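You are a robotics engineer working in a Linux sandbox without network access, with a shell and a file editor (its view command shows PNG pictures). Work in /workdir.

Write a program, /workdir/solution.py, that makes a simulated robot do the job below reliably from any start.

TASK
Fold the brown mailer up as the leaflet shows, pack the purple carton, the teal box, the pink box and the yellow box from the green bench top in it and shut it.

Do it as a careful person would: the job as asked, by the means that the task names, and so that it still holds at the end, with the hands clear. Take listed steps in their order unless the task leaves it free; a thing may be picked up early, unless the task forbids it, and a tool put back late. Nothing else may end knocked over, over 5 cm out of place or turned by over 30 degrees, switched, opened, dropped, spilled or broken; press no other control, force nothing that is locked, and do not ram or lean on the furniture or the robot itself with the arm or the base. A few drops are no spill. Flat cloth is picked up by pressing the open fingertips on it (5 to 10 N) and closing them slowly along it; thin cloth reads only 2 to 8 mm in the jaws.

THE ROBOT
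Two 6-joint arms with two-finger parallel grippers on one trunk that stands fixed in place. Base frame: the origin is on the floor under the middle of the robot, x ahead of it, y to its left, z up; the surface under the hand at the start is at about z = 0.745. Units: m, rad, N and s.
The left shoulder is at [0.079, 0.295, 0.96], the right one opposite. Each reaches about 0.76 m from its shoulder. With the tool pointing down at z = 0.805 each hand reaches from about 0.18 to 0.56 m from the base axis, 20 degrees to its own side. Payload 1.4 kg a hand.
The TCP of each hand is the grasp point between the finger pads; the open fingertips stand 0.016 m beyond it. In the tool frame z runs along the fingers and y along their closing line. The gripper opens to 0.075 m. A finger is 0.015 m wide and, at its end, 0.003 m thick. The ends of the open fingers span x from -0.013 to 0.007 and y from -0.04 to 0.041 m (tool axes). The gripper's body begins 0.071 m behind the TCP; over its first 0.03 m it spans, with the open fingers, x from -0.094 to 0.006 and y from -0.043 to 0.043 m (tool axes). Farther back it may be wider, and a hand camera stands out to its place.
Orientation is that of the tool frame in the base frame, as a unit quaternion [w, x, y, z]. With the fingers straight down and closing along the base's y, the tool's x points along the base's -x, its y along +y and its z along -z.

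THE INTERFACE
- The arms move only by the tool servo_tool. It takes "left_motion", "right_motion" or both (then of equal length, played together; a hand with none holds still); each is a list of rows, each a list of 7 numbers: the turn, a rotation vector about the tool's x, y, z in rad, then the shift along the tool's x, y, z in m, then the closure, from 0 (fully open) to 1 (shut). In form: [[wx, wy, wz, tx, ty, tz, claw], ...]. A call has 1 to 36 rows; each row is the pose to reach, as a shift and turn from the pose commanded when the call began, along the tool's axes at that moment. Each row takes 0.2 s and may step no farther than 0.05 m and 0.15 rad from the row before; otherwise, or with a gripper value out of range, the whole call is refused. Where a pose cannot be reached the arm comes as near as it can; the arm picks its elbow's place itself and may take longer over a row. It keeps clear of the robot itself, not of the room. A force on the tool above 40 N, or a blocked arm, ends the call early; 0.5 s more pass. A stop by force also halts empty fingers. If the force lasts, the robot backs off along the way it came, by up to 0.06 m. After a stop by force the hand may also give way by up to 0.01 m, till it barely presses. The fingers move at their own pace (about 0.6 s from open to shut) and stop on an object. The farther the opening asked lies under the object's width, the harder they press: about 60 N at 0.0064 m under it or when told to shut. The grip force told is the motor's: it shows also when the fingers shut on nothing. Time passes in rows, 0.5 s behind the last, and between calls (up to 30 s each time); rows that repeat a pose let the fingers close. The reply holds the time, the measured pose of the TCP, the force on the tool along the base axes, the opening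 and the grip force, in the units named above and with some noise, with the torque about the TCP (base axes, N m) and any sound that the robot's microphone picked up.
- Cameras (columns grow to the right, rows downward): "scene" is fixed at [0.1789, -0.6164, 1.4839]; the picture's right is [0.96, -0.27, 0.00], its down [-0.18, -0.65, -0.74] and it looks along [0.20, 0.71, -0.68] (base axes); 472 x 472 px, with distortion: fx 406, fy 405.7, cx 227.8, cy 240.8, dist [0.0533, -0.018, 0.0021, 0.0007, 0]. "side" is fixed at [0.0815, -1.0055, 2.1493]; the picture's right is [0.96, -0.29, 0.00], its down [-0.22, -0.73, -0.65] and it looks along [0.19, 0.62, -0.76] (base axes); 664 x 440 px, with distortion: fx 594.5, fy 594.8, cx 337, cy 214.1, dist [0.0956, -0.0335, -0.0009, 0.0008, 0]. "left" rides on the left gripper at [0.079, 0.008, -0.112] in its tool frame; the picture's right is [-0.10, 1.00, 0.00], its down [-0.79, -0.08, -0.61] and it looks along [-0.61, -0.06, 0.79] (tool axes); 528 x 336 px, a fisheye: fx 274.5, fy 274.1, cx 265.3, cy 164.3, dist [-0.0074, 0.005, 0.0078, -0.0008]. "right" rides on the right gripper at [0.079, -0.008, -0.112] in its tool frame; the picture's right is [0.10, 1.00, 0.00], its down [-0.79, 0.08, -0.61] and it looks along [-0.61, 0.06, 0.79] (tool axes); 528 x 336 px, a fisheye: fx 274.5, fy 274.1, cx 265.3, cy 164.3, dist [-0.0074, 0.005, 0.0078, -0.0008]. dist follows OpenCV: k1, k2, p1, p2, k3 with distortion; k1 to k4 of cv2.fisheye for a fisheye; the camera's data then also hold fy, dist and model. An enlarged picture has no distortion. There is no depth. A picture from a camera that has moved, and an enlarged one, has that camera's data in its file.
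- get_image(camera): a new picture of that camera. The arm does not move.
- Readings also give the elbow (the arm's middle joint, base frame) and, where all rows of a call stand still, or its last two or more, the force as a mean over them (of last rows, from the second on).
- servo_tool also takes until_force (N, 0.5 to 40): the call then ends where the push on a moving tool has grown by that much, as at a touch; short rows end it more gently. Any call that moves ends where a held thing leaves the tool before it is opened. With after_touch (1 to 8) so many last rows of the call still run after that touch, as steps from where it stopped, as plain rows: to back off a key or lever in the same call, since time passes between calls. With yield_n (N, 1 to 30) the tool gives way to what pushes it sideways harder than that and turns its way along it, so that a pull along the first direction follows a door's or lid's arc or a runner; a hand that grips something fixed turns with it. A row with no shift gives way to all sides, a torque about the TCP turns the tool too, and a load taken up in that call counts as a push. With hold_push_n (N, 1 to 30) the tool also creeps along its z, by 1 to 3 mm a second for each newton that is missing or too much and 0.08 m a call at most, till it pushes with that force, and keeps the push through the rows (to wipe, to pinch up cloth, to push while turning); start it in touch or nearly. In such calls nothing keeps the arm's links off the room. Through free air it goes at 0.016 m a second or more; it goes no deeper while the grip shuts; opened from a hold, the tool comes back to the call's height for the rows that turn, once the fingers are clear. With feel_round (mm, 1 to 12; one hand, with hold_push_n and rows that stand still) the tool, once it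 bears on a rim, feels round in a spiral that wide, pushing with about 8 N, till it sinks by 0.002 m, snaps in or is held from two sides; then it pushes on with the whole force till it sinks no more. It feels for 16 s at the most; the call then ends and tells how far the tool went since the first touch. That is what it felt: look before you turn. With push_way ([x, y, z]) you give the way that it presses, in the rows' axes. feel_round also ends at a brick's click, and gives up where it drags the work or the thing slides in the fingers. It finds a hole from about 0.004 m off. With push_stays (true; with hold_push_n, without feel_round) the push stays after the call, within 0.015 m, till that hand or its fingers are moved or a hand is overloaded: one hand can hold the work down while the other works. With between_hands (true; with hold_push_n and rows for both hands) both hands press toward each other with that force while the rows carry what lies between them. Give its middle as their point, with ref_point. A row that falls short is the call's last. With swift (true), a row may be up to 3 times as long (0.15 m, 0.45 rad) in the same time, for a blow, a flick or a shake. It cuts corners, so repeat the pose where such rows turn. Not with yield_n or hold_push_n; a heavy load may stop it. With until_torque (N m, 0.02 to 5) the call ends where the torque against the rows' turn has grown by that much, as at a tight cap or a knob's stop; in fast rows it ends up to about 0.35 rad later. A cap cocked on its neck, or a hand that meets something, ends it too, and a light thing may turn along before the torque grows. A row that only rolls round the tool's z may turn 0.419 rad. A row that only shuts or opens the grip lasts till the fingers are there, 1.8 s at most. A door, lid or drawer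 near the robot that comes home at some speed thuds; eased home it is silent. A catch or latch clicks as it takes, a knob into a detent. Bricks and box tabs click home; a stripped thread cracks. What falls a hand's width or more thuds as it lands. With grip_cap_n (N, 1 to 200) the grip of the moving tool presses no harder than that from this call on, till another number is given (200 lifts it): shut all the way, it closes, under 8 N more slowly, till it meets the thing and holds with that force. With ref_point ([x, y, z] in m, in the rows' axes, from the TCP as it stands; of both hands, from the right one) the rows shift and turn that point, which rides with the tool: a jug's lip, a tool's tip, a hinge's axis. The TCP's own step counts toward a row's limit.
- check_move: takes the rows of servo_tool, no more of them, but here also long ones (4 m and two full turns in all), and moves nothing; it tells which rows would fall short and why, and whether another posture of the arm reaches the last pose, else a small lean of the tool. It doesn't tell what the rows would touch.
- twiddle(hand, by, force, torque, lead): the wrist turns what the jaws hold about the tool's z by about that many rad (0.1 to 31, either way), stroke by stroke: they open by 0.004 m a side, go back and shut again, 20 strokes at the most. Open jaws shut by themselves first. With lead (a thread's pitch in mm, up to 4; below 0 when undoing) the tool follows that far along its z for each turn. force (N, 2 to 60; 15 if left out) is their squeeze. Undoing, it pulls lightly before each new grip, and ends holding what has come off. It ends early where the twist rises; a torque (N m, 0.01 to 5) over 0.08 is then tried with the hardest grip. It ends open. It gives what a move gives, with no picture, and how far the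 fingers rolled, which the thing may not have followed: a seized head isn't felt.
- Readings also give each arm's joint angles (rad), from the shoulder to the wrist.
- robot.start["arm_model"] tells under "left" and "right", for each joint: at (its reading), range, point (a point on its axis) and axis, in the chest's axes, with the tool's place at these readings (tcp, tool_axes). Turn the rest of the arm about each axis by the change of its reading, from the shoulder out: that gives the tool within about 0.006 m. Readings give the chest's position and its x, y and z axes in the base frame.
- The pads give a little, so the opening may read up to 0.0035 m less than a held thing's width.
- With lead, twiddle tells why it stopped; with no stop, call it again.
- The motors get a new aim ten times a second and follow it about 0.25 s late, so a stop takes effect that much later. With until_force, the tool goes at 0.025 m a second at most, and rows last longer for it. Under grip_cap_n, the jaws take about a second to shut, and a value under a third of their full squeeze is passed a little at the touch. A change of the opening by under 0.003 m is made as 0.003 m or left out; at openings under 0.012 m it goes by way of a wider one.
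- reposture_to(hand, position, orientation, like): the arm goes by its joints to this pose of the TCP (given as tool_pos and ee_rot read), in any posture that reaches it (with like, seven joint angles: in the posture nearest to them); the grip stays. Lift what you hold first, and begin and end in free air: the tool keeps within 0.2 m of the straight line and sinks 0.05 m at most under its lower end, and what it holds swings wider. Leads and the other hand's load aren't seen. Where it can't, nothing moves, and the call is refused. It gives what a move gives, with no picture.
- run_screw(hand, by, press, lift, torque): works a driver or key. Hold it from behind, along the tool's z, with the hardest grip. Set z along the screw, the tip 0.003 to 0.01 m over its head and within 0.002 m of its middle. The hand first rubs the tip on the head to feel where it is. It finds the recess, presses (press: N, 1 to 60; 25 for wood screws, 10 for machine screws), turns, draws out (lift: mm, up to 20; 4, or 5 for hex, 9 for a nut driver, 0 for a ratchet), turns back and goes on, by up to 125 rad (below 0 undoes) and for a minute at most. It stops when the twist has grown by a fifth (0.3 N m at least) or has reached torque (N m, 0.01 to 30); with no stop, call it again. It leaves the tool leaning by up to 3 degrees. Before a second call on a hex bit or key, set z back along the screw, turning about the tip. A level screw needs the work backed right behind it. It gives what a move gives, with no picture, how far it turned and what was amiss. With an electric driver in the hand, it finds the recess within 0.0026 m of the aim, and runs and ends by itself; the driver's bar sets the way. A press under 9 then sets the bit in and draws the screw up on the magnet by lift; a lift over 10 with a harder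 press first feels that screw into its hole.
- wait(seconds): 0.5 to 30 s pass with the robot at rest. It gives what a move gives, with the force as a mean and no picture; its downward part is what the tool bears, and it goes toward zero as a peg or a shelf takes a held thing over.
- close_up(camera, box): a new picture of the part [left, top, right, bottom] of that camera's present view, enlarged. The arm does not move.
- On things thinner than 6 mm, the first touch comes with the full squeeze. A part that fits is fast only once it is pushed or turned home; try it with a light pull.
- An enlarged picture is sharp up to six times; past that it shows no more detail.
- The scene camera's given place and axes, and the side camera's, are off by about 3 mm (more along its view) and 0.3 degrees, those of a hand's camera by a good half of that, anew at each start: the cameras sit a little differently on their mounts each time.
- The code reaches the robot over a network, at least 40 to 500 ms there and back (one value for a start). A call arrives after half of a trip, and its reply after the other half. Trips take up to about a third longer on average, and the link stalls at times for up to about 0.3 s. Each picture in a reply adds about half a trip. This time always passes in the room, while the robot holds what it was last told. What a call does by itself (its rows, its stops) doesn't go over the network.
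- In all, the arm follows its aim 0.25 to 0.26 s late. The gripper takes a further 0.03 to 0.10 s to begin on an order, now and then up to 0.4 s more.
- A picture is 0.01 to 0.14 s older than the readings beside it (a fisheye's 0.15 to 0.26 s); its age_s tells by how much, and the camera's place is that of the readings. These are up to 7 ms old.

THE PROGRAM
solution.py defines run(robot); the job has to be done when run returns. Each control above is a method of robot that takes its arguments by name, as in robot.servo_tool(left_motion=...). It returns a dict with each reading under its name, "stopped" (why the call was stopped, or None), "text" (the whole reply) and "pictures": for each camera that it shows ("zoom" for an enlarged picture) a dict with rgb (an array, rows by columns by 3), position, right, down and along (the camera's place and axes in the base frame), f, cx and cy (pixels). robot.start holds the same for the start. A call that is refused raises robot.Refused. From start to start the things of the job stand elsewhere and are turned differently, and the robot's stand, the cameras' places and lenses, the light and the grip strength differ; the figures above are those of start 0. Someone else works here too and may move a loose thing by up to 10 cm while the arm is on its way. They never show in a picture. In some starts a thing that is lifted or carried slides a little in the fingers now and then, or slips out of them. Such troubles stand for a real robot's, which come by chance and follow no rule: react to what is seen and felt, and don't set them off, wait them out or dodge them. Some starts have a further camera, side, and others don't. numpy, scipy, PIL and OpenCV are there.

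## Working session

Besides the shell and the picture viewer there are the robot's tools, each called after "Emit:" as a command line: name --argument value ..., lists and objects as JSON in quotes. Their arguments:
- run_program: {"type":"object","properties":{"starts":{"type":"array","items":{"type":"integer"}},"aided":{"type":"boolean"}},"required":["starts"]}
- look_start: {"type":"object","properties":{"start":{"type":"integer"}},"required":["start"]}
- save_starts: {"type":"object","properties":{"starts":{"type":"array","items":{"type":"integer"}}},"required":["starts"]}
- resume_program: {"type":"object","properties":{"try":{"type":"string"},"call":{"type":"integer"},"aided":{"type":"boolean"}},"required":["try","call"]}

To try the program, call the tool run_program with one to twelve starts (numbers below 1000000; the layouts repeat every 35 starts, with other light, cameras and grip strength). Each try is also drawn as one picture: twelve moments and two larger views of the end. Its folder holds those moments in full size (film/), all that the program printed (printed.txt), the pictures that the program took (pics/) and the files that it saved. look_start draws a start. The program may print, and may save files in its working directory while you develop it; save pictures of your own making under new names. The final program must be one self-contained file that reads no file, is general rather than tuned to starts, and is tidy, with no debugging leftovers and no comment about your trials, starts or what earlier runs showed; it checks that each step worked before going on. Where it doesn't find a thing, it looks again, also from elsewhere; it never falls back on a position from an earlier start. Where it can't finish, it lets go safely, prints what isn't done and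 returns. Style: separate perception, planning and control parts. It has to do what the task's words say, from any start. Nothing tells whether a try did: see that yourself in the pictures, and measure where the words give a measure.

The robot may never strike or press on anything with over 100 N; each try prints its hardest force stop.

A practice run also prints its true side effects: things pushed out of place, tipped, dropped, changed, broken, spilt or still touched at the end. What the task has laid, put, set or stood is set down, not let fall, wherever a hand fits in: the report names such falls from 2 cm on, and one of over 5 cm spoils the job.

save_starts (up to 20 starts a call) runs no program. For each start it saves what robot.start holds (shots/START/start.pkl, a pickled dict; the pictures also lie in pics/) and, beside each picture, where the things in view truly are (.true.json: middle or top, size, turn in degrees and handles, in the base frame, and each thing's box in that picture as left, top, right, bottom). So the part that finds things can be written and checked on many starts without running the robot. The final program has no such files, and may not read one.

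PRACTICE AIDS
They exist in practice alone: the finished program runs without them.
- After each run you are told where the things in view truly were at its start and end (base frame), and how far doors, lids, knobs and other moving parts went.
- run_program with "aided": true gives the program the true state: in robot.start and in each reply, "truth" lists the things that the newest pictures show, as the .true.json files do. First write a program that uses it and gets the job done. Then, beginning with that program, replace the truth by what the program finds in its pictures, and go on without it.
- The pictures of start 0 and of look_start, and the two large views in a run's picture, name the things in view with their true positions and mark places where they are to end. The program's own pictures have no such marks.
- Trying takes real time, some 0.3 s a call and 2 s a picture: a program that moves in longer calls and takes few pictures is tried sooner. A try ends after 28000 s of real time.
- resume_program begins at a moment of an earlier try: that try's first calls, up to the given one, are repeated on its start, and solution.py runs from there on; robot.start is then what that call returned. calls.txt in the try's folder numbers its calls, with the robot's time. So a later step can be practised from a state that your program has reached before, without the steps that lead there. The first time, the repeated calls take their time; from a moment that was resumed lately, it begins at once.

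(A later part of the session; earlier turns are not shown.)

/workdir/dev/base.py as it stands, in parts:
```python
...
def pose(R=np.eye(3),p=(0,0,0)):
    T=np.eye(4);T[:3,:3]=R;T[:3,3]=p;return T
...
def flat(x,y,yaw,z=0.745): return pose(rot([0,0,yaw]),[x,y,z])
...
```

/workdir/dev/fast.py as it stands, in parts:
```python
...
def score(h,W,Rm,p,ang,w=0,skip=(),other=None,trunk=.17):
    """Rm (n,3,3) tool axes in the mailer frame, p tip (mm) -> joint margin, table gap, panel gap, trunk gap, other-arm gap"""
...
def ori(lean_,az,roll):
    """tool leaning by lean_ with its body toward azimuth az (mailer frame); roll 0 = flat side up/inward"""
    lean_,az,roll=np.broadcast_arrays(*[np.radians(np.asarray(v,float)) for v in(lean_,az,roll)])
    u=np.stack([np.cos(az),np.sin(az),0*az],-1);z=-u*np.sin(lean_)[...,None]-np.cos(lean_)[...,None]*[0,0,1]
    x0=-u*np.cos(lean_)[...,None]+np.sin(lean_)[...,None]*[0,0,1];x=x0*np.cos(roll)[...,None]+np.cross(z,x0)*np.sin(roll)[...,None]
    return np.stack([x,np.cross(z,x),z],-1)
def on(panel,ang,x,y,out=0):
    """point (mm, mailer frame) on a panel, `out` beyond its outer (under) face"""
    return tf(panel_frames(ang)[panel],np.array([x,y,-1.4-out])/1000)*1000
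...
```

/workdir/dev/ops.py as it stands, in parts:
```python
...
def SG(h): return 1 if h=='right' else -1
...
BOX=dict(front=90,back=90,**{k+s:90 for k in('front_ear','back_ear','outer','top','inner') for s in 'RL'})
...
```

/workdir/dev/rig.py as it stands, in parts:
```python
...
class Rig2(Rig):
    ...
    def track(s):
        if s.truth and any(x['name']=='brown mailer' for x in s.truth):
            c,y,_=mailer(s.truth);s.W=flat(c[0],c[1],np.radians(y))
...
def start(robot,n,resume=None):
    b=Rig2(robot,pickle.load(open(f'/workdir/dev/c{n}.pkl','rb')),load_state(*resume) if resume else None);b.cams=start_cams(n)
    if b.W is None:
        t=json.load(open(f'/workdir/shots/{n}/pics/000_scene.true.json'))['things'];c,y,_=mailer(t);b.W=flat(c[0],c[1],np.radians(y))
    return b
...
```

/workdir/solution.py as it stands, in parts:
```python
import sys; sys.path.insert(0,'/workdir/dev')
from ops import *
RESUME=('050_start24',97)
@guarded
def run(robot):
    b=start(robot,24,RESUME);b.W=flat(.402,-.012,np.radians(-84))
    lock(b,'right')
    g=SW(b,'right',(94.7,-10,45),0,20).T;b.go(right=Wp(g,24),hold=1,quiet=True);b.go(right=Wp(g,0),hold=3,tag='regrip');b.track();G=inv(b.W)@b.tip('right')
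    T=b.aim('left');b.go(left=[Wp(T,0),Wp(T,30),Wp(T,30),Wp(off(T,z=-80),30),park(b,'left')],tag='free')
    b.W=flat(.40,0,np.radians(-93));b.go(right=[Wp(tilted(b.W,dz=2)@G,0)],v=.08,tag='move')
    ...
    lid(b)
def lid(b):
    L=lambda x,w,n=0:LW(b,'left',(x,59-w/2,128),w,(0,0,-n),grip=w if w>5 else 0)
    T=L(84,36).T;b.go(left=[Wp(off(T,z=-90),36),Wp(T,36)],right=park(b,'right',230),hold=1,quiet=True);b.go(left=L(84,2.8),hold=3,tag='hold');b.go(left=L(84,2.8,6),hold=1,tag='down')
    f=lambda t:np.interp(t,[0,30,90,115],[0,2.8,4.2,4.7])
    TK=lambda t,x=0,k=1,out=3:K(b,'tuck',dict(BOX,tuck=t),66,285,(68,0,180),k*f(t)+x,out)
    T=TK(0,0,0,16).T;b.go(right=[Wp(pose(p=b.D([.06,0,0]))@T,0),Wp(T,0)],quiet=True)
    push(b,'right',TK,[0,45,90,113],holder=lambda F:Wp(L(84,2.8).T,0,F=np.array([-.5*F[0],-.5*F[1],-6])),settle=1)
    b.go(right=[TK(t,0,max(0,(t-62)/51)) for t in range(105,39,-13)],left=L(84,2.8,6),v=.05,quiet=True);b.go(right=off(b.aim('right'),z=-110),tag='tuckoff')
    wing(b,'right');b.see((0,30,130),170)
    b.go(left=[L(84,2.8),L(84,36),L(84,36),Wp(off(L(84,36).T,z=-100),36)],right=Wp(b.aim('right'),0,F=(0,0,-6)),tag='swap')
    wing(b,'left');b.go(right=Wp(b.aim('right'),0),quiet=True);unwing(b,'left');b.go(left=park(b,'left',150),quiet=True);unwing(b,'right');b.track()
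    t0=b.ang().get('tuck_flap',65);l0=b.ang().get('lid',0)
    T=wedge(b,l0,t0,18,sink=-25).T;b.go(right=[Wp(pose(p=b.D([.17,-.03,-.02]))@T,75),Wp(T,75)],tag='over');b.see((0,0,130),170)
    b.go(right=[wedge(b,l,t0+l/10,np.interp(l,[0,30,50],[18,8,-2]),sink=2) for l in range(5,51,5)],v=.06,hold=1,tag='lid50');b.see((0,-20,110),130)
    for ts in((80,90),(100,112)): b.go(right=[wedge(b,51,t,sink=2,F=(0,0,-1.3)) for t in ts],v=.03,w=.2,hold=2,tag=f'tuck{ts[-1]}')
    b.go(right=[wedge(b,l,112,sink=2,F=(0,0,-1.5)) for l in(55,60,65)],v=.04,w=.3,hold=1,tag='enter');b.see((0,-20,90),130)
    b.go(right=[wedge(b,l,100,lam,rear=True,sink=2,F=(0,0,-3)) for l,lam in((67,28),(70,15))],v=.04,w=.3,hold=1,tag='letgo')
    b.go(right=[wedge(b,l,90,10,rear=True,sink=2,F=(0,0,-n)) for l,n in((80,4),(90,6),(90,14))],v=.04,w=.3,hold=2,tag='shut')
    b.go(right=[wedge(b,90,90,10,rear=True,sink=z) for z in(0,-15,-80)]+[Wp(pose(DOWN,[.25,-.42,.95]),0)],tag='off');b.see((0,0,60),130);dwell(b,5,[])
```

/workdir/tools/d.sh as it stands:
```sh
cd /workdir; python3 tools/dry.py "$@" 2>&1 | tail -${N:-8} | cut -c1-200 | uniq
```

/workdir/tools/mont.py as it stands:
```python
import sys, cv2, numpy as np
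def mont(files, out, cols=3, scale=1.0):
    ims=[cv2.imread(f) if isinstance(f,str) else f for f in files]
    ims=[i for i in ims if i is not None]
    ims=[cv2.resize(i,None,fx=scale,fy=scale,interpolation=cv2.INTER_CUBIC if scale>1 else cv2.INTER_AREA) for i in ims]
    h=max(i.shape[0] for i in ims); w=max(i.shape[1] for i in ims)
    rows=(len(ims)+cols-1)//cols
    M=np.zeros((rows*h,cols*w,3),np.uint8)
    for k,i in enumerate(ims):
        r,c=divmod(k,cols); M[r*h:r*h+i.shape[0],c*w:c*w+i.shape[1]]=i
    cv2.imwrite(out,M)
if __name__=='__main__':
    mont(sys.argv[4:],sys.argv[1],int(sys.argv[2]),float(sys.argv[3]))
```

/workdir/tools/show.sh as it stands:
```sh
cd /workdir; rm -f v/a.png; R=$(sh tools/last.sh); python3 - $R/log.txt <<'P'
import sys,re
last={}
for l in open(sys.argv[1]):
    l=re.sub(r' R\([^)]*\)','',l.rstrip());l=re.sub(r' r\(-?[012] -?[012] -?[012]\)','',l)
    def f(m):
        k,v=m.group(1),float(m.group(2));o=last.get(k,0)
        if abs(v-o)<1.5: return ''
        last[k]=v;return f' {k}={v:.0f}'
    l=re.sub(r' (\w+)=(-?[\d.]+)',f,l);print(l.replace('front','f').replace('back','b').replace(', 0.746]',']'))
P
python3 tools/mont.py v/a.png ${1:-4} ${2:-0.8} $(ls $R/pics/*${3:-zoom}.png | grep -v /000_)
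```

```bash
cd /workdir; cat dev/model.py dev/fast.py dev/shape.py; cat tools/dry.py tools/last.sh
```

```text
from base import *
HALF=0.0014
def _mir(p): return [(-x,y) for x,y in p[::-1]]
_ear=[(95,62.4),(146,62.4),(150,66.4),(150,109.3),(125.3,123.2),(95,125.6)]
RIGHT={
 'front_ear':('front',[(x,-y) for x,y in _ear[::-1]],95),
 'back_ear':('back',_ear,95),
 'outer':('base',[(98.2,-59),(104,-60.4),(166.2,-60.4),(166.2,60.4),(104,60.4),(98.2,59)],98.2),
 'top':('outer',[(166.2,-56.3),(173.2,-56.1),(173.2,56.1),(166.2,56.3)],166.2),
 'inner':('top',[(173.2,-56.1),(239.5,-53.4),(239.5,-43),(242.4,-41),(242.4,-21.5),(239.5,-19.5),(239.5,19.5),(242.4,21.5),(242.4,41),(239.5,43),(239.5,53.4),(173.2,56.1)],173.2),
 'wing':('lid',[(87.4,130),(96,131),(107,135.5),(117,142.5),(127,152),(137,164),(146.2,178.5),(146.2,215),(87.4,235.5)],87.4)}
PANELS={
 'base':(None,[(-98.2,-59),(98.2,-59),(98.2,59),(-98.2,59)],None),
 'front':('base',[(-95,-127),(-11,-127),(-9.5,-121.5),(-5.5,-117.5),(0,-116),(5.5,-117.5),(9.5,-121.5),(11,-127),(95,-127),(95,-59),(-95,-59)],((0,-59),(-1,0))),
 'back':('base',[(-95,59),(95,59),(95,127),(-95,127)],((0,59),(1,0))),
 'lid':('back',[(-87.4,127),(87.4,127),(87.4,242),(-87.4,242)],((0,127),(1,0))),
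 'tuck':('lid',[(-82.6,242),(82.6,242),(82.6,283),(81,291),(76.5,298),(70,302.3),(62,304),(-62,304),(-70,302.3),(-76.5,298),(-81,291),(-82.6,283)],((0,242),(1,0)))}
for n,(par,poly,x) in RIGHT.items():
    for s,side in((1,'R'),(-1,'L')):
        PANELS[n+side]=(par+side if par in RIGHT else par,poly if s>0 else _mir(poly),((s*x,0),(0,-s)))
def panel_frames(ang):
    F={}
    for n,(par,poly,hinge) in PANELS.items():
        if par is None: F[n]=pose(p=[0,0,HALF]);continue
        p=np.array([*hinge[0],0])/1000;R=cv2.Rodrigues(np.array([*hinge[1],0.])*np.radians(ang.get(n,0)))[0]
        F[n]=F[par]@pose(R,p-R@p)
    return F
def outline(step=5):
    out={}
    polys={n:np.array(v[1],np.float32) for n,v in PANELS.items()}
    for n,poly in polys.items():
        P=[];N=[]
        for a,b in zip(poly,np.roll(poly,-1,0)):
            L=np.linalg.norm(b-a);k=int(round(L/step));d=(b-a)/L;nr=np.array([d[1],-d[0]])
            if L<4: continue
            for i in range(k):
                p=a+(b-a)*(i+.5)/k
                if any(cv2.pointPolygonTest(o,tuple(map(float,p+nr*.7)),False)>0 for m,o in polys.items() if m!=n): continue
                P.append([*p,0]);N.append([*nr,0])
        if P: out[n]=(np.array(P)/1000,np.array(N))
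    return out
OUT=outline()
def chroma(rgb):
    f=rgb.astype(np.float32);return (f[...,0]-f[...,1])/(f[...,0]+f[...,1]+20)
def sample(img,uv):
    return cv2.remap(img,uv[...,0].astype(np.float32),uv[...,1].astype(np.float32),cv2.INTER_LINEAR,borderMode=cv2.BORDER_CONSTANT,borderValue=float('nan'))
def fit_flat(cam,W,T=None,ranges=(40,30,20,12,8,5,4,3)):
    """camera pose against the flat blank at W"""
    T=cam.T.copy() if T is None else T.copy();ch=cv2.GaussianBlur(chroma(cam.rgb),(0,0),.8)
    P=tf(W,np.vstack([v[0] for v in OUT.values()])+[0,0,HALF]);N=np.vstack([v[1] for v in OUT.values()])@W[:3,:3].T
    for r in ranges:
        Q=P+np.outer(np.where(((T[:3,3]-P)*N).sum(1)>0,-1,1),[0,0,HALF])
        u=cam.proj(Q,T);t=cam.proj(Q+np.cross([0,0,1],N)*1e-3,T)-u;n=np.c_[t[:,1],-t[:,0]];n/=np.linalg.norm(n,axis=1)[:,None]
        n*=np.sign((n*(cam.proj(Q+N*1e-3,T)-u)).sum(1))[:,None]
        s=np.arange(-r-3,r+3.1,.5);v=sample(ch,u[:,None]+n[:,None]*s[None,:,None])
        g=v[:,:-6]-v[:,6:];g=np.nan_to_num(g)
        g[(v[:,:-6]<0.02)|(v[:,6:]>-0.03)]=0
        sc=s[3:-3];j=np.argmax(g*(1-.3*np.abs(sc)/r),1);gm=g[np.arange(len(j)),j];ok=gm>.08
        wgt=np.clip(g-gm[:,None]*.5,0,None)*(np.abs(sc[None]-sc[j][:,None])<3);d=(wgt*sc).sum(1)/(wgt.sum(1)+1e-9)
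        Jm=[]
        for k in range(6):
            e=np.zeros(6);e[k]=1e-4;Jm.append(((cam.proj(Q,T@pose(rot(e[3:]),e[:3]))-u)*n).sum(1)/1e-4)
        Jm=np.array(Jm).T[ok];d=d[ok];x=np.zeros(6)
        for it in range(6):
            res=d-Jm@x;w=1/(1+(res/(r*.25 if it else r))**2)
            pr=np.diag([1/.01**2]*3+[1/.05**2]*3)*(r*r if r>8 else .1)
            x=np.linalg.solve(Jm.T@(Jm*w[:,None])+pr,Jm.T@(w*d))
        T=T@pose(rot(x[3:]),x[:3])
    return T,int(ok.sum()),float(np.median(np.abs(res)))
def draw(cam,W,ang={},T=None,scale=1,img=None,col=(0,0,255)):
    im=cv2.resize(cam.rgb[:,:,::-1],None,fx=scale,fy=scale,interpolation=cv2.INTER_CUBIC) if img is None else img
    F=panel_frames(ang)
    for n,(P,N) in OUT.items():
        for u in cam.proj(tf(W@F[n],P),T):
            if np.abs(u).max()<5000: cv2.circle(im,tuple(int(v) for v in (u+.5)*scale),1,col,-1)
    return im
from shape import *
RNG=KIN['right'].rng
def ik_all(h,R,p):
    """R (n,3,3), p (n,3) fingertip poses -> q (n,6), ok, wrist point, j4 point, elbow"""
    sg=1 if h=='right' else -1
    Pw=p+R@(np.array([-.044,0,-.1663])-TIP);d=Pw-[.06,-.3*sg,.96];phi=np.arctan2(d[:,1],d[:,0])
    er=np.c_[np.cos(phi),np.sin(phi),0*phi];el=np.c_[-np.sin(phi),np.cos(phi),0*phi];z=R[:,:,2]
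    y5=np.arcsin(np.clip((z*el).sum(1),-1,1));pit=np.arctan2(-z[:,2],(z*er).sum(1));pit=np.where(pit<-1.6,pit+2*np.pi,pit)
    r=np.hypot(d[:,0],d[:,1])-.02-.074*np.cos(pit);hh=d[:,2]+.074*np.sin(pit)
    a,b,be=.264,np.hypot(.245,.06),np.arctan2(.06,.245);D=np.hypot(r,hh);c=(D*D-a*a-b*b)/(2*a*b);ok=np.abs(c)<1
    g=np.arccos(np.clip(c,-1,1));q2=np.arctan2(r,hh)-np.arctan2(b*np.sin(g),a+b*np.cos(g));q3=g+be;q4=pit-q2-q3+np.pi/2
    x0=-np.sin(pit)[:,None]*er-np.cos(pit)[:,None]*[0,0,1];y0=np.cross(z,x0);r6=np.arctan2((R[:,:,0]*y0).sum(1),(R[:,:,0]*x0).sum(1))
    q=np.c_[sg*phi,q2,q3,q4,np.pi/2-sg*y5,sg*r6];S=np.array([.06,-.3*sg,.96])
    return q,ok,Pw,S+er*(.02+r)[:,None]+hh[:,None]*[0,0,1],S+er*(.02+a*np.sin(q2))[:,None]+(a*np.cos(q2))[:,None]*[0,0,1]
def margin(q,ok): return np.where(ok,np.minimum((q-RNG[:,0]-[0,0,.45,0,0,0]).min(1),(RNG[:,1]-q).min(1)),-1)
def hand_pts(w):
    P=[]
    for d in (14,22,32,45,58,72,87):
        t=np.interp(d,[0,28,70,87],[2.5,7,25,25]);fl=np.interp(d,[0,8,87],[6,8,88])
        for x in np.linspace(7,-fl,int(fl/20)+2):
            for s in(1,-1): P.append([x,s*(w/2+t),-d,0])
    for d in(87,117):
        for x in(8,-26,-60,-95):
            for y in(-50,-17,17,50): P.append([x,y,-d,0])
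    P+=[[90,0,-128,20],[70,0,-128,16],[40,0,-128,9],[-44,0,-130,36],[-44,0,-160,36],[-44,0,-182,42]]
    return np.array(P)
RECT={n:(np.min(v[1],0),np.max(v[1],0)) for n,v in PANELS.items()}
def score(h,W,Rm,p,ang,w=0,skip=(),other=None,trunk=.17):
    """Rm (n,3,3) tool axes in the mailer frame, p tip (mm) -> joint margin, table gap, panel gap, trunk gap, other-arm gap"""
    p=np.broadcast_to(np.asarray(p,float),(len(Rm),3));R=W[:3,:3]@Rm;q,ok,Pw,P4,P3=ik_all(h,R,tf(W,p/1000));m=margin(q,ok)
    hp=hand_pts(w);X=p[:,None]+np.einsum('nij,kj->nki',Rm,hp[:,:3]);Wi=inv(W)
    L=np.stack([tf(Wi,x)*1000 for x in(Pw,P4,(P4*3+P3)/4,(P4+P3)/2,P3)],1);X=np.concatenate([X,L],1);rad=np.r_[hp[:,3],42,45,40,40,45]
    far=np.r_[hp[:,2]<-40,[True]*5];tab=(X[:,:,2]-rad)[:,far].min(1);tab=np.minimum(tab,(X[:,:,2]-rad).min(1)+8)
    F=panel_frames(ang);gap=np.full(len(R),999.)
    for n,(lo,hi) in RECT.items():
        if n in skip or abs(F[n][2,2]-1)<1e-6 and F[n][2,3]<.003: continue
        Y=tf(inv(F[n]),X/1000)*1000;e=np.maximum(np.maximum(lo-Y[...,:2],Y[...,:2]-hi),0)
        if n[:4]=='wing': e[...,0]=np.maximum(e[...,0],((np.abs(Y[...,0])-107)-(Y[...,1]-135))*.7)
        gap=np.minimum(gap,(np.sqrt((e*e).sum(2)+Y[...,2]**2)-rad-1.4+np.r_[np.clip(45+hp[:,2],0,99)*.4,[0]*5]).min(1))
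    B=tf(W,X/1000);e=np.maximum(B[...,[0,2]]-[trunk,.885],0);tr=(np.linalg.norm(e,axis=2)*1000-rad).min(1)
    og=np.full(len(R),999.)
    if other is not None:
        o,r=other;og=(np.linalg.norm(X[:,:,None]-o[None,None],axis=3)-rad[None,:,None]-r[None,None]).min((1,2))-20
    return m,tab,gap,tr,og,q,X,rad
def ori(lean_,az,roll):
    """tool leaning by lean_ with its body toward azimuth az (mailer frame); roll 0 = flat side up/inward"""
    lean_,az,roll=np.broadcast_arrays(*[np.radians(np.asarray(v,float)) for v in(lean_,az,roll)])
    u=np.stack([np.cos(az),np.sin(az),0*az],-1);z=-u*np.sin(lean_)[...,None]-np.cos(lean_)[...,None]*[0,0,1]
    x0=-u*np.cos(lean_)[...,None]+np.sin(lean_)[...,None]*[0,0,1];x=x0*np.cos(roll)[...,None]+np.cross(z,x0)*np.sin(roll)[...,None]
    return np.stack([x,np.cross(z,x),z],-1)
def on(panel,ang,x,y,out=0):
    """point (mm, mailer frame) on a panel, `out` beyond its outer (under) face"""
    return tf(panel_frames(ang)[panel],np.array([x,y,-1.4-out])/1000)*1000
def best(h,W,p,ang,leans=range(0,90,5),azs=range(-180,180,15),rolls=range(-180,180,30),n=3,side=None,**k):
    g=np.array(np.meshgrid(leans,azs,rolls)).reshape(3,-1).T;Rm=ori(*g.T)
    q,ok,*_=ik_all(h,W[:3,:3]@Rm,np.tile(tf(W,np.array(p)/1000),(len(g),1)));keep=margin(q,ok)>.05
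    if side is not None: keep&=Rm[:,:,2]@side<0
    g,Rm=g[keep],Rm[keep]
    if not len(g): return []
    m,tab,gap,tr,og,q,_,_=score(h,W,Rm,p,ang,**k);s=np.min([m*80,tab,gap+8,tr+5,og],0);i=np.argsort(-s)[:n]
    return [(tuple(int(v) for v in g[j]),round(m[j],2),int(tab[j]),int(gap[j]),int(tr[j]),int(og[j])) for j in i]
if __name__=='__main__':
    for h in H:
        q=np.array([.3,.7,1.3,.6,1.2,.5]);T=KIN[h].fk(q)@pose(p=TIP);print(ik_all(h,T[None,:3,:3],T[None,:3,3])[0])
from rig import *
def _grid(poly,step=3):
    poly=np.array(poly,np.float32);lo,hi=poly.min(0),poly.max(0)
    P=[(x,y) for x in np.arange(lo[0]+1,hi[0],step*2) for y in np.arange(lo[1]+1,hi[1],step*2) if cv2.pointPolygonTest(poly,(float(x),float(y)),False)>0]
    for a,b in zip(poly,np.roll(poly,-1,0)):
        k=int(np.linalg.norm(b-a)/step)+1;P+=[a+(b-a)*i/k for i in range(k)]
    return np.c_[np.array(P),np.zeros(len(P))]
GRID={n:_grid(v[1]) for n,v in PANELS.items()}
def hand_sdf(p,w):
    """p in the tip frame (mm); distances to fingers, body, camera"""
    x,y,d=p[:,0],np.abs(p[:,1])-w/2,-p[:,2]
    t=np.interp(d,[0,28,70,87],[2.5,7,25,25]);fl=np.interp(d,[0,8,87],[6,8,88])
    fing=np.max([-d,d-87,x-7,(-x-fl)*.73,-y,(y-t)*.95],0)
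    body=np.max([87-d,d-117,x-8,-x-95,np.abs(p[:,1])-50],0)
    mot=np.max([110-d,d-200,np.hypot(x+44,p[:,1])-36],0)
    stick=np.sqrt((x-np.clip(x,0,90))**2+p[:,1]**2+(d-128)**2)-np.interp(x,[55,75],[8,20])
    return fing,np.minimum(np.minimum(body,mot),stick)
CORN=np.array([[x,y,-d] for x in(8,-95) for y in(-50,50) for d in(87,117)]+[[90+a,c,-128+e] for a,c,e in 20*np.r_[np.eye(3),-np.eye(3)]])
def gaps(T,w,ang):
    """T tip pose in the mailer frame (m) -> {panel: (finger gap, body gap)}, lowest point of body"""
    F=panel_frames(ang);Ti=inv(T);out={}
    for n,P in GRID.items():
        f,b=hand_sdf(tf(Ti@F[n],P/1000)*1000,w);out[n]=(f.min()-1.4,b.min()-1.4)
    low=tf(T,np.vstack([CORN,[[-88,s*(w/2+25),-87] for s in(1,-1)]])/1000)[:,2].min()*1000
    return out,low
def grasp(panel,ang,p,d,side,tilt=0):
    """tip pose (mailer frame) on a panel: point p, pointing along d (blank axes), tool y along side*normal"""
    z=unit([*d,0]);y=np.array([0,0,side*1.]);return panel_frames(ang)[panel]@pose(np.c_[np.cross(y,z),y,z],[p[0]/1000,p[1]/1000,0])
MODEL=pickle.load(open('/workdir/shots/0/start.pkl','rb'))['arm_model'];KIN={h:Kin(MODEL[h]) for h in H}
def reach(h,Ts,w=10,q=None):
    """joint margin, trunk gap, lowest link, joint path"""
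    k=KIN[h];qs=[];m=9;bd=999;lo=999
    for i,T in enumerate(Ts):
        T=T@pose(p=-TIP)
        if q is None:
            best=None
            for s6 in(0,1.4,-1.4):
                qq,e=k.ik(T,QMID+[0,0,0,0,0,s6],50)
                if e<1e-3: best=qq;break
            if best is None: return -1,0,0,[]
            q=best
        q,e=k.ik(T,q,30)
        if e>1e-3: return -1+i/len(Ts)*.9,0,0,qs
        qs.append(q);m=min(m,(q-k.rng[:,0]-[0,0,.45,0,0,0]).min(),(k.rng[:,1]-q).min());bd=min(bd,body_gap(k,q,w/1000));p,r=hull(k,q,0);lo=min(lo,(p[:18,2]-r[:18]+.01).min()*1000-745)
    return m,bd,lo,qs
import sys,os,runpy; sys.path.insert(0,'/workdir/dev')
from arm import *
class Mock:
    class Refused(Exception): pass
    def __init__(s,n,state=None):
        s.start=pickle.load(open(f'/workdir/shots/{n}/start.pkl','rb'));s.kin={h:Kin(s.start['arm_model'][h]) for h in H}
        s.C={h:read_pose(s.start,h) for h in H};s.q={h:np.array(s.start[h+'_joint angles'])[J] for h in H};s.t=0;s.w={h:.075 for h in H};s.pics=s.start['pictures']
        if state:
            s.C=dict(state['C']);s.q=dict(state['qd']);s.start=s.reply()
    def reply(s):
        r={'stopped':None,'text':'click','heard':0,'t':round(s.t,1)}
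        for h in H:
            T=s.kin[h].fk(s.q[h]);w=Ro.from_matrix(T[:3,:3]).as_quat()
            r.update({h+'_tool_pos':T[:3,3],h+'_ee_rot':[w[3],*w[:3]],h+'_wrist_force':[0,0,0],h+'_grip_force':0,h+'_grip_width':s.w[h],h+'_joint angles':np.insert(s.q[h],2,0)})
        return r
    def servo_tool(s,**kw):
        for h in H:
            if h+'_motion' not in kw: continue
            rows=kw[h+'_motion'];assert 1<=len(rows)<=36;C=s.C[h]
            for r in rows:
                T=C@pose(rot(r[:3]),r[3:6]);D=inv(s.C[h])@T;assert np.linalg.norm(D[:3,3])<=.05 and np.linalg.norm(rvec(D[:3,:3]))<=.15
                s.C[h]=T;q,_=s.kin[h].ik(T,s.q[h]);s.q[h]=np.clip(s.q[h],q-FRIC_P,q+FRIC_N);s.w[h]=.075*(1-r[6])
        s.t+=len(rows)*.2+.7
        return s.reply()
    def wait(s,seconds): return s.reply()
    def close_up(s,**k): return {'pictures':{'zoom':s.pics['scene']}}
    def get_image(s,camera): return {'pictures':{camera:s.pics[camera]}}
if __name__=='__main__':
    os.makedirs('/tmp/dry',exist_ok=True);os.chdir('/tmp/dry')
    m=runpy.run_path('/workdir/solution.py')
    st=load_state(*m['RESUME']) if m.get('RESUME') else None
    m['run'](Mock(int(sys.argv[1]),st))
    L=open('log.txt').read().split('\n');print('\n'.join([l for l in L if '!!' in l or len(sys.argv)>2]+L[-2:]))
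ls -dt /workdir/runs/*/ | head -1
```

```bash
cd /workdir; python3 - <<'E'
s=open('solution.py').read()
i=s.index('def lid(b)')
new='''import sys; sys.path.insert(0,'/workdir/dev')
from ops import *
RESUME=('058_start24',124)
@guarded
def run(robot):
    b=start(robot,24,RESUME);b.track()
    b.go(right=Wp(pose(DOWN,[.25,-.42,.95]),0),quiet=True);b.see((0,0,100),190);b.track()
    lid(b)
'''+s[i:]
open('solution.py','w').write(new)
E
N=14 sh tools/d.sh 24; tail -12 runs/058_start24/log.txt | cut -c1-250
```

```text
#164 wait  click

#118 cap15 z38 l(-88 -5 28) e(7 5 -10) r(1 -0 -2) F(-1.4 -2.1 -19.5) R(-1 -3 19) w9.0 | [0.402, -0.002, 0.746] -93.0 0 Lback_ear=89.6 Lfront_ear=89.6 Linner=106.3 Louter=89.9 Lwall_top=73.8 Rback_ear=89.5 Rfront_ear=89.5 Rinner=100.1 Router=89.7 Rwal
#119 cap15 z28 l(-89 -7 23) e(5 3 -5) r(1 -1 -1) F(-1.2 -1.8 -20.2) R(2 1 24) w9.2 | [0.402, -0.002, 0.746] -93.0 0 Lback_ear=89.5 Lfront_ear=89.5 Linner=98.8 Louter=89.7 Lwall_top=81.6 Rback_ear=89.5 Rfront_ear=89.5 Rinner=100.1 Router=89.8 Rwall_to
click, click
#120 rest l(-92 -6 24) e(3 4 -8) r(0 -0 -1) F(-1.0 -1.5 4.5) R(2 0 -9) w9.0 | [0.402, -0.002, 0.748] -93.0 1 Lback_ear=89.5 Lfront_ear=89.5 Linner=98.8 Louter=89.7 Lwall_top=81.6 Rback_ear=90.0 Rfront_ear=90.0 Rinner=99.7 Router=90.4 Rwall_top=80.6
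#121 open l(-91 -6 23) e(4 4 -9) r(1 -0 -1) F(-1.2 -1.5 4.8) R(-0 -1 -1) w24.2 | [0.402, -0.002, 0.747] -93.0 0 Lback_ear=89.5 Lfront_ear=89.5 Linner=98.1 Louter=89.6 Lwall_top=81.3 Rback_ear=89.6 Rfront_ear=89.6 Rinner=99.9 Router=89.9 Rwall_top=80.
#123 move r(96 -9 46) e(2 -2 -1) r(-0 -0 0) F(-0.0 -0.1 -2.6) R(-0 0 8) w8.8 | [0.369, -0.004, 0.747] -90.0 1 back=89.0 front=89.1 Linner=98.1 lid=-1.2 Rback_ear=89.6 Rfront_ear=89.6 Rinner=100.2 Rlid_wing=0.9 Router=90.0 Rwall_top=80.1
#124 drop r(270 -68 168) e(0 2 -2) r(0 0 -1) F(0.0 -0.5 1.5) R(-1 -6 -2) w29.7 | [0.369, -0.004, 0.746] -90.0 0 Lfront_ear=89.5 Linner=98.1 Llid_wing=-1.2 Louter=89.6 Lwall_top=81.3 Rfront_ear=89.5 Rinner=100.1 Rlid_wing=0.9 Router=89.7 Rwall_top=79.
#126 top l(-95 -9 67) e(0 -4 -3) r(-1 1 -1) F(-0.9 -0.6 -22.2) R(0 -1 28) w0.0 | [0.369, -0.004, 0.748] -90.0 1 back=89.1 front=89.1 Lback_ear=89.5 Lfront_ear=89.5 Linner=98.1 Llid_wing=-1.2 Louter=89.6 Lwall_top=81.3 lid=-0.9
#127 up l(-272 -68 170) e(2 1 -0) r(0 -0 0) F(-0.5 -0.2 0.6) R(0 1 -4) w0.0 | [0.369, -0.004, 0.746] -90.0 0 Lfront_ear=89.5 Linner=98.1 Llid_wing=-1.2 Louter=89.6 Lwall_top=81.3 Rfront_ear=89.5 Rinner=100.1 Rlid_wing=0.9 Router=89.7 Rwall_top=79.2
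#129 top r(125 -14 56) e(31 -9 -14) r(-1 -7 -0) F(-1.2 -4.3 -16.6) R(1 2 12) w0.0 | [0.368, -0.017, 0.801] -91.0 34 back=89.1 front=89.2 lid=-0.9 Rback_ear=89.5 Rfront_ear=89.5 Rinner=85.7 Rlid_wing=0.9 Router=89.6 Rwall_top=94.6
#130 up r(256 -49 182) e(-10 20 12) r(12 4 -1) F(2.7 -5.0 4.7) R(-0 1 -5) w0.0 | [0.436, -0.246, 0.981] 62.0 93 back=89.2 front=89.3 Rback_ear=89.5 Rfront_ear=89.5 Rinner=86.0 Rlid_wing=0.9 Router=89.6 Rwall_top=93.4 the right forearm leant on someth
!! reach  left 0.0293 [1.29 0.92 0.71 1.54 2.19 1.64]
```

Emit:
resume_program --try "058_start24" --call 124 --aided true

```text
start 24: the program ran to its end; ended at 561 s after 27 calls; force stops 0; side effects: none; picture: runs/059_start24/film.png
truly, at the start (base frame, m): brown mailer middle [0.458, -0.006, 0.746], turned -87.0 degrees; purple carton middle [0.341, -0.218, 0.759], turned -82.0 degrees; brown mailer inside top [0.462, -0.006, 0.748], turned -87.0 degrees; teal box middle [0.63, -0.205, 0.753], turned -29.0 degrees; pink box middle [0.526, 0.39, 0.753], turned -1.0 degrees; yellow box middle [0.625, 0.235, 0.753], turned 108.0 degrees; brown mailer right front ear middle [0.373, -0.132, 0.746], turned to -0.0 degrees (shut 90.0, open 0.0); brown mailer front wall middle [0.366, -0.011, 0.746], turned to 0.0 degrees (shut 90.0, open 0.0); brown mailer right outer wall middle [0.465, -0.139, 0.746], turned to -0.0 degrees (shut 90.0, open 0.0); brown mailer right wall top middle [0.467, -0.176, 0.746], turned to 0.0 degrees (shut 90.0, open 0.0); brown mailer left front ear middle [0.36, 0.11, 0.746], turned to -0.0 degrees (shut 90.0, open 0.0); brown mailer right inner wall middle [0.469, -0.213, 0.746], turned to 0.0 degrees (shut 90.0, open 0.0);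 brown mailer left outer wall middle [0.451, 0.126, 0.746], turned to -0.0 degrees (shut 90.0, open 0.0); brown mailer right back ear middle [0.556, -0.123, 0.746], turned to 0.0 degrees (shut 90.0, open 0.0); brown mailer back wall middle [0.551, -0.001, 0.746], turned to -0.0 degrees (shut 90.0, open 0.0); brown mailer left inner wall middle [0.447, 0.2, 0.746], turned to 0.0 degrees (shut 90.0, open 0.0)
truly, at the end (base frame, m): brown mailer middle [0.363, 0.0, 0.746], turned -120.0 degrees; purple carton middle [0.29, -0.232, 0.759], turned -87.0 degrees; brown mailer inside top [0.367, -0.002, 0.748], turned -120.0 degrees; teal box middle [0.63, -0.205, 0.753], turned -29.0 degrees; pink box middle [0.526, 0.39, 0.753], turned -1.0 degrees; yellow box middle [0.617, 0.301, 0.753], turned 62.0 degrees; brown mailer right lid wing middle [0.356, -0.126, 0.872], turned to 1.4 degrees (shut 90.0, open 0.0); brown mailer lid middle [0.413, -0.029, 0.872], turned to 1.2 degrees (shut 90.0, open 0.0); brown mailer right back ear middle [0.344, -0.099, 0.779], turned to 89.5 degrees (shut 90.0, open 0.0); brown mailer right wall top middle [0.316, -0.083, 0.815], turned to 79.1 degrees (shut 90.0, open 0.0); brown mailer tuck flap middle [0.411, -0.028, 0.96], turned to 1.3 degrees (shut 90.0, open 0.0); brown mailer right outer wall middle [0.314, -0.085, 0.781], turned to 89.7 degrees (shut 90.0, open 0.0); brown mailer right inner wall middle [0.317, -0.079, 0.782], turned to 100.2 degrees (shut 90.0, open 0.0); brown mailer back wall middle [0.414, -0.03, 0.781], turned to 90.0 degrees (shut 90.0, open 0.0); brown mailer right front ear middle [0.287, -0.066, 0.779], turned to 89.5 degrees (shut 90.0, open 0.0); brown mailer left front ear middle [0.383, 0.098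, 0.779], turned to 89.5 degrees (shut 90.0, open 0.0)
truly, parts that move: brown mailer right front ear turns from 90 (shut) to 0 (open) degrees: -0 at the start, -0 to 97.6 on the way, 89.5 at the end; brown mailer front wall turns from 90 (shut) to 0 (open) degrees: 0 at the start, 0 to 89.4 on the way, 89.4 at the end; brown mailer right outer wall turns from 90 (shut) to 0 (open) degrees: -0 at the start, -0 to 90.4 on the way, 89.7 at the end; brown mailer right wall top turns from 90 (shut) to 0 (open) degrees: 0 at the start, 0 to 83.3 on the way, 79.1 at the end; brown mailer left front ear turns from 90 (shut) to 0 (open) degrees: -0 at the start, -0 to 90 on the way, 89.5 at the end; brown mailer right inner wall turns from 90 (shut) to 0 (open) degrees: 0 at the start, 0 to 113.2 on the way, 100.2 at the end; brown mailer left outer wall turns from 90 (shut) to 0 (open) degrees: -0 at the start, -0 to 90.4 on the way, 89.7 at the end; brown mailer right back ear turns from 90 (shut) to 0 (open) degrees: 0 at the start, 0 to 90.8 on the way, 89.5 at the end
```

```bash
cd /workdir; sh tools/show.sh 3 .9
```

```text
#128 hold l(-81 57 128) e(3 -2 0) F(-1.7 -0.1 1.3) w2.2 | [0.368, -0.005, 0.747] -90.0 0 b=89 f=89 Lb_ear=90 Lf_ear=90 Linner=98 Louter=90 Lwall_top=81
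#129 down l(-81 58 128) e(3 -1 0) F(-1.7 -0.1 -5.2) w2.2 | [0.368, -0.006, 0.747] -89.0 0
#131 push 45 x0.0 r(67 34 222) e(1 3 4) F(-0.7 -2.6 -3.2) w0.0 | [0.355, 0.003, 0.749] -98.0 2 Llid_wing=9 lid=3 tuck_flap=8
#132 push 90 x0.6 r(76 23 173) e(10 7 -15) r(-1 -3 -2) F(-1.8 -1.3 -2.6) w0.0 | [0.349, 0.008, 0.747] -103.0 1 Llid_wing=14 Rwall_top=79 tuck_flap=2
#133 push 113 x-1.9 r(74 32 165) e(8 14 -6) r(3 -3 -2) F(-0.7 -1.5 -0.6) w0.0 | [0.352, 0.005, 0.747] -100.0 0 Llid_wing=11 lid=2
#135 tuckoff r(170 40 259) e(2 5 -2) F(-0.7 -1.1 -0.3) w0.0 | [0.36, -0.004, 0.747] -94.0 0 Llid_wing=4
#137 wing90 r(93 52 116) e(1 7 2) F(-1.7 -0.9 -0.7) w53.5 | [0.35, 0.004, 0.748] -101.0 1 Llid_wing=12 Rb_ear=90 Rinner=100 Rlid_wing=10
#138 wing150 r(58 67 117) e(3 14 3) r(3 -0 -1) F(-1.6 -0.3 -0.9) w37.2 | [0.353, 0.002, 0.747] -100.0 0 Llid_wing=10 Rlid_wing=3
#139 wingsq r(56 65 114) e(2 7 0) F(-0.4 -0.8 0.5) w0.0 | [0.356, -0.001, 0.747] -97.0 0 Llid_wing=7 Rlid_wing=6
#141 swap l(-175 66 167) e(2 7 2) F(-1.3 -1.7 0.9) w36.3 r(63 53 90) e(9 -5 -24) r(-4 -5 -2) F(1.3 -0.9 0.2) w0.0 | [0.352, 0.0] -100.0 0 Rf_ear=90 Rlid_wing=2 Router=90
#143 wing90 l(-87 43 115) e(5 -3 1) F(-0.9 -0.3 0.5) w53.0 | [0.359, -0.002, 0.747] -107.0 0 Llid_wing=-1
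#144 wing150 l(-52 63 119) e(3 10 5) F(-0.5 0.1 0.2) w37.0 | [0.372, -0.002] -114.0 0
#145 wingsq l(-53 57 112) e(1 -1 -2) F(-1.0 -0.3 1.1) w0.0 | [0.373, -0.002] -114.0 0
#148 unwing l(-157 59 134) e(0 9 1) F(-0.8 -2.0 0.3) w45.1 | [0.374, -0.001] -115.0 0
#151 unwing r(159 56 133) e(1 7 -0) F(-0.4 -1.3 -0.5) w46.0 | [0.363, 0.0] -120.0 0
!! reach over right 0.0036 [ 0.78  0.7   0.68  1.54  1.89 -0.29]
```

View /workdir/v/a.png

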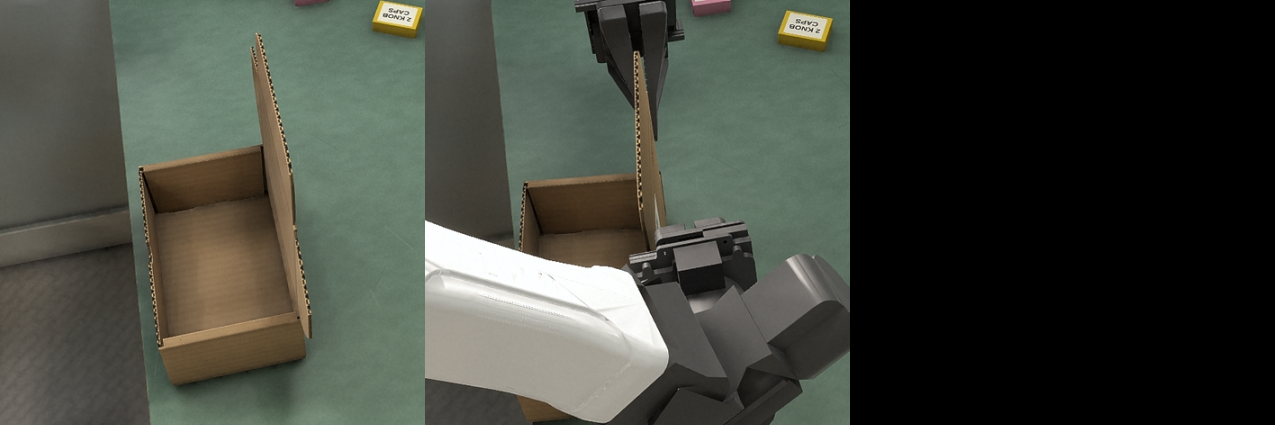

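```bash
cd /workdir; cat > /tmp/a.py <<'E'
import sys; sys.path.insert(0,'/workdir/dev')
from ops import *
for X in(.37,.41):
  W=flat(X,0,np.radians(-90));print('box x',X)
  for h in('left',):
    m=SG(h)
    for z in(114,150):
      for roll in(0,180):
        print(h,z,roll,[(le,az,round(score(h,W,ori(le,180-az,roll)[None],(-54,57,z),{})[0][0],2)) for le in(45,60,70,80) for az in(-10,0,10)])
  for t in(0,45,90,113):
    p=on('tuck',dict(BOX,tuck=t),-20,292,3)
    print('tuck',t,p.round(),[(le,round(score('right',W,ori(le,-90,180)[None],p,{})[0][0],2)) for le in(0,10,20,30,40)])
E
python3 /tmp/a.py | sed 's/np.float64//g'
```

```text
box x 0.37
left 114 0 [(45, -10, (-0.09)), (45, 0, (0.17)), (45, 10, (0.42)), (60, -10, (-0.18)), (60, 0, (0.14)), (60, 10, (0.49)), (70, -10, (-0.34)), (70, 0, (0.04)), (70, 10, (0.31)), (80, -10, (-0.65)), (80, 0, (-0.26)), (80, 10, (0.14))]
left 114 180 [(45, -10, (0.9)), (45, 0, (0.82)), (45, 10, (0.76)), (60, -10, (0.67)), (60, 0, (0.56)), (60, 10, (0.5)), (70, -10, (0.52)), (70, 0, (0.39)), (70, 10, (0.32)), (80, -10, (0.4)), (80, 0, (0.23)), (80, 10, (0.14))]
left 150 0 [(45, -10, (-0.09)), (45, 0, (0.17)), (45, 10, (0.42)), (60, -10, (-0.18)), (60, 0, (0.14)), (60, 10, (0.49)), (70, -10, (-0.34)), (70, 0, (0.04)), (70, 10, (0.31)), (80, -10, (-0.65)), (80, 0, (-0.26)), (80, 10, (0.14))]
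left 150 180 [(45, -10, (0.9)), (45, 0, (0.82)), (45, 10, (0.64)), (60, -10, (0.67)), (60, 0, (0.56)), (60, 10, (0.5)), (70, -10, (0.52)), (70, 0, (0.39)), (70, 10, (0.32)), (80, -10, (0.4)), (80, 0, (0.23)), (80, 10, (0.14))]
tuck 0 [-20.  63. 234.] [(0, (-1.0)), (10, (-1.0)), (20, (-1.0)), (30, (0.37)), (40, (0.65))]
tuck 45 [-20.  27. 223.] [(0, (-1.0)), (10, (-1.0)), (20, (0.22)), (30, (0.47)), (40, (0.7))]
tuck 90 [-20.   9. 189.] [(0, (-1.0)), (10, (0.16)), (20, (0.4)), (30, (0.61)), (40, (0.82))]
tuck 113 [-20.  11. 169.] [(0, (-0.06)), (10, (0.25)), (20, (0.48)), (30, (0.69)), (40, (0.9))]
box x 0.41
left 114 0 [(45, -10, (-0.06)), (45, 0, (0.2)), (45, 10, (0.45)), (60, -10, (-0.15)), (60, 0, (0.17)), (60, 10, (0.49)), (70, -10, (-0.31)), (70, 0, (0.08)), (70, 10, (0.32)), (80, -10, (-0.62)), (80, 0, (-0.21)), (80, 10, (0.14))]
left 114 180 [(45, -10, (0.88)), (45, 0, (0.81)), (45, 10, (0.63)), (60, -10, (0.65)), (60, 0, (0.55)), (60, 10, (0.49)), (70, -10, (0.5)), (70, 0, (0.37)), (70, 10, (0.32)), (80, -10, (0.38)), (80, 0, (0.21)), (80, 10, (0.14))]
left 150 0 [(45, -10, (-0.06)), (45, 0, (0.2)), (45, 10, (0.45)), (60, -10, (-0.15)), (60, 0, (0.17)), (60, 10, (0.49)), (70, -10, (-0.31)), (70, 0, (0.08)), (70, 10, (0.32)), (80, -10, (-0.62)), (80, 0, (-0.21)), (80, 10, (0.14))]
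left 150 180 [(45, -10, (0.88)), (45, 0, (0.76)), (45, 10, (0.51)), (60, -10, (0.65)), (60, 0, (0.55)), (60, 10, (0.49)), (70, -10, (0.5)), (70, 0, (0.37)), (70, 10, (0.32)), (80, -10, (0.38)), (80, 0, (0.21)), (80, 10, (0.14))]
tuck 0 [-20.  63. 234.] [(0, (-1.0)), (10, (-1.0)), (20, (-1.0)), (30, (0.12)), (40, (0.58))]
tuck 45 [-20.  27. 223.] [(0, (-1.0)), (10, (-1.0)), (20, (-0.0)), (30, (0.42)), (40, (0.69))]
tuck 90 [-20.   9. 189.] [(0, (-1.0)), (10, (-0.13)), (20, (0.33)), (30, (0.59)), (40, (0.83))]
tuck 113 [-20.  11. 169.] [(0, (-1.0)), (10, (0.08)), (20, (0.41)), (30, (0.66)), (40, (0.9))]
```

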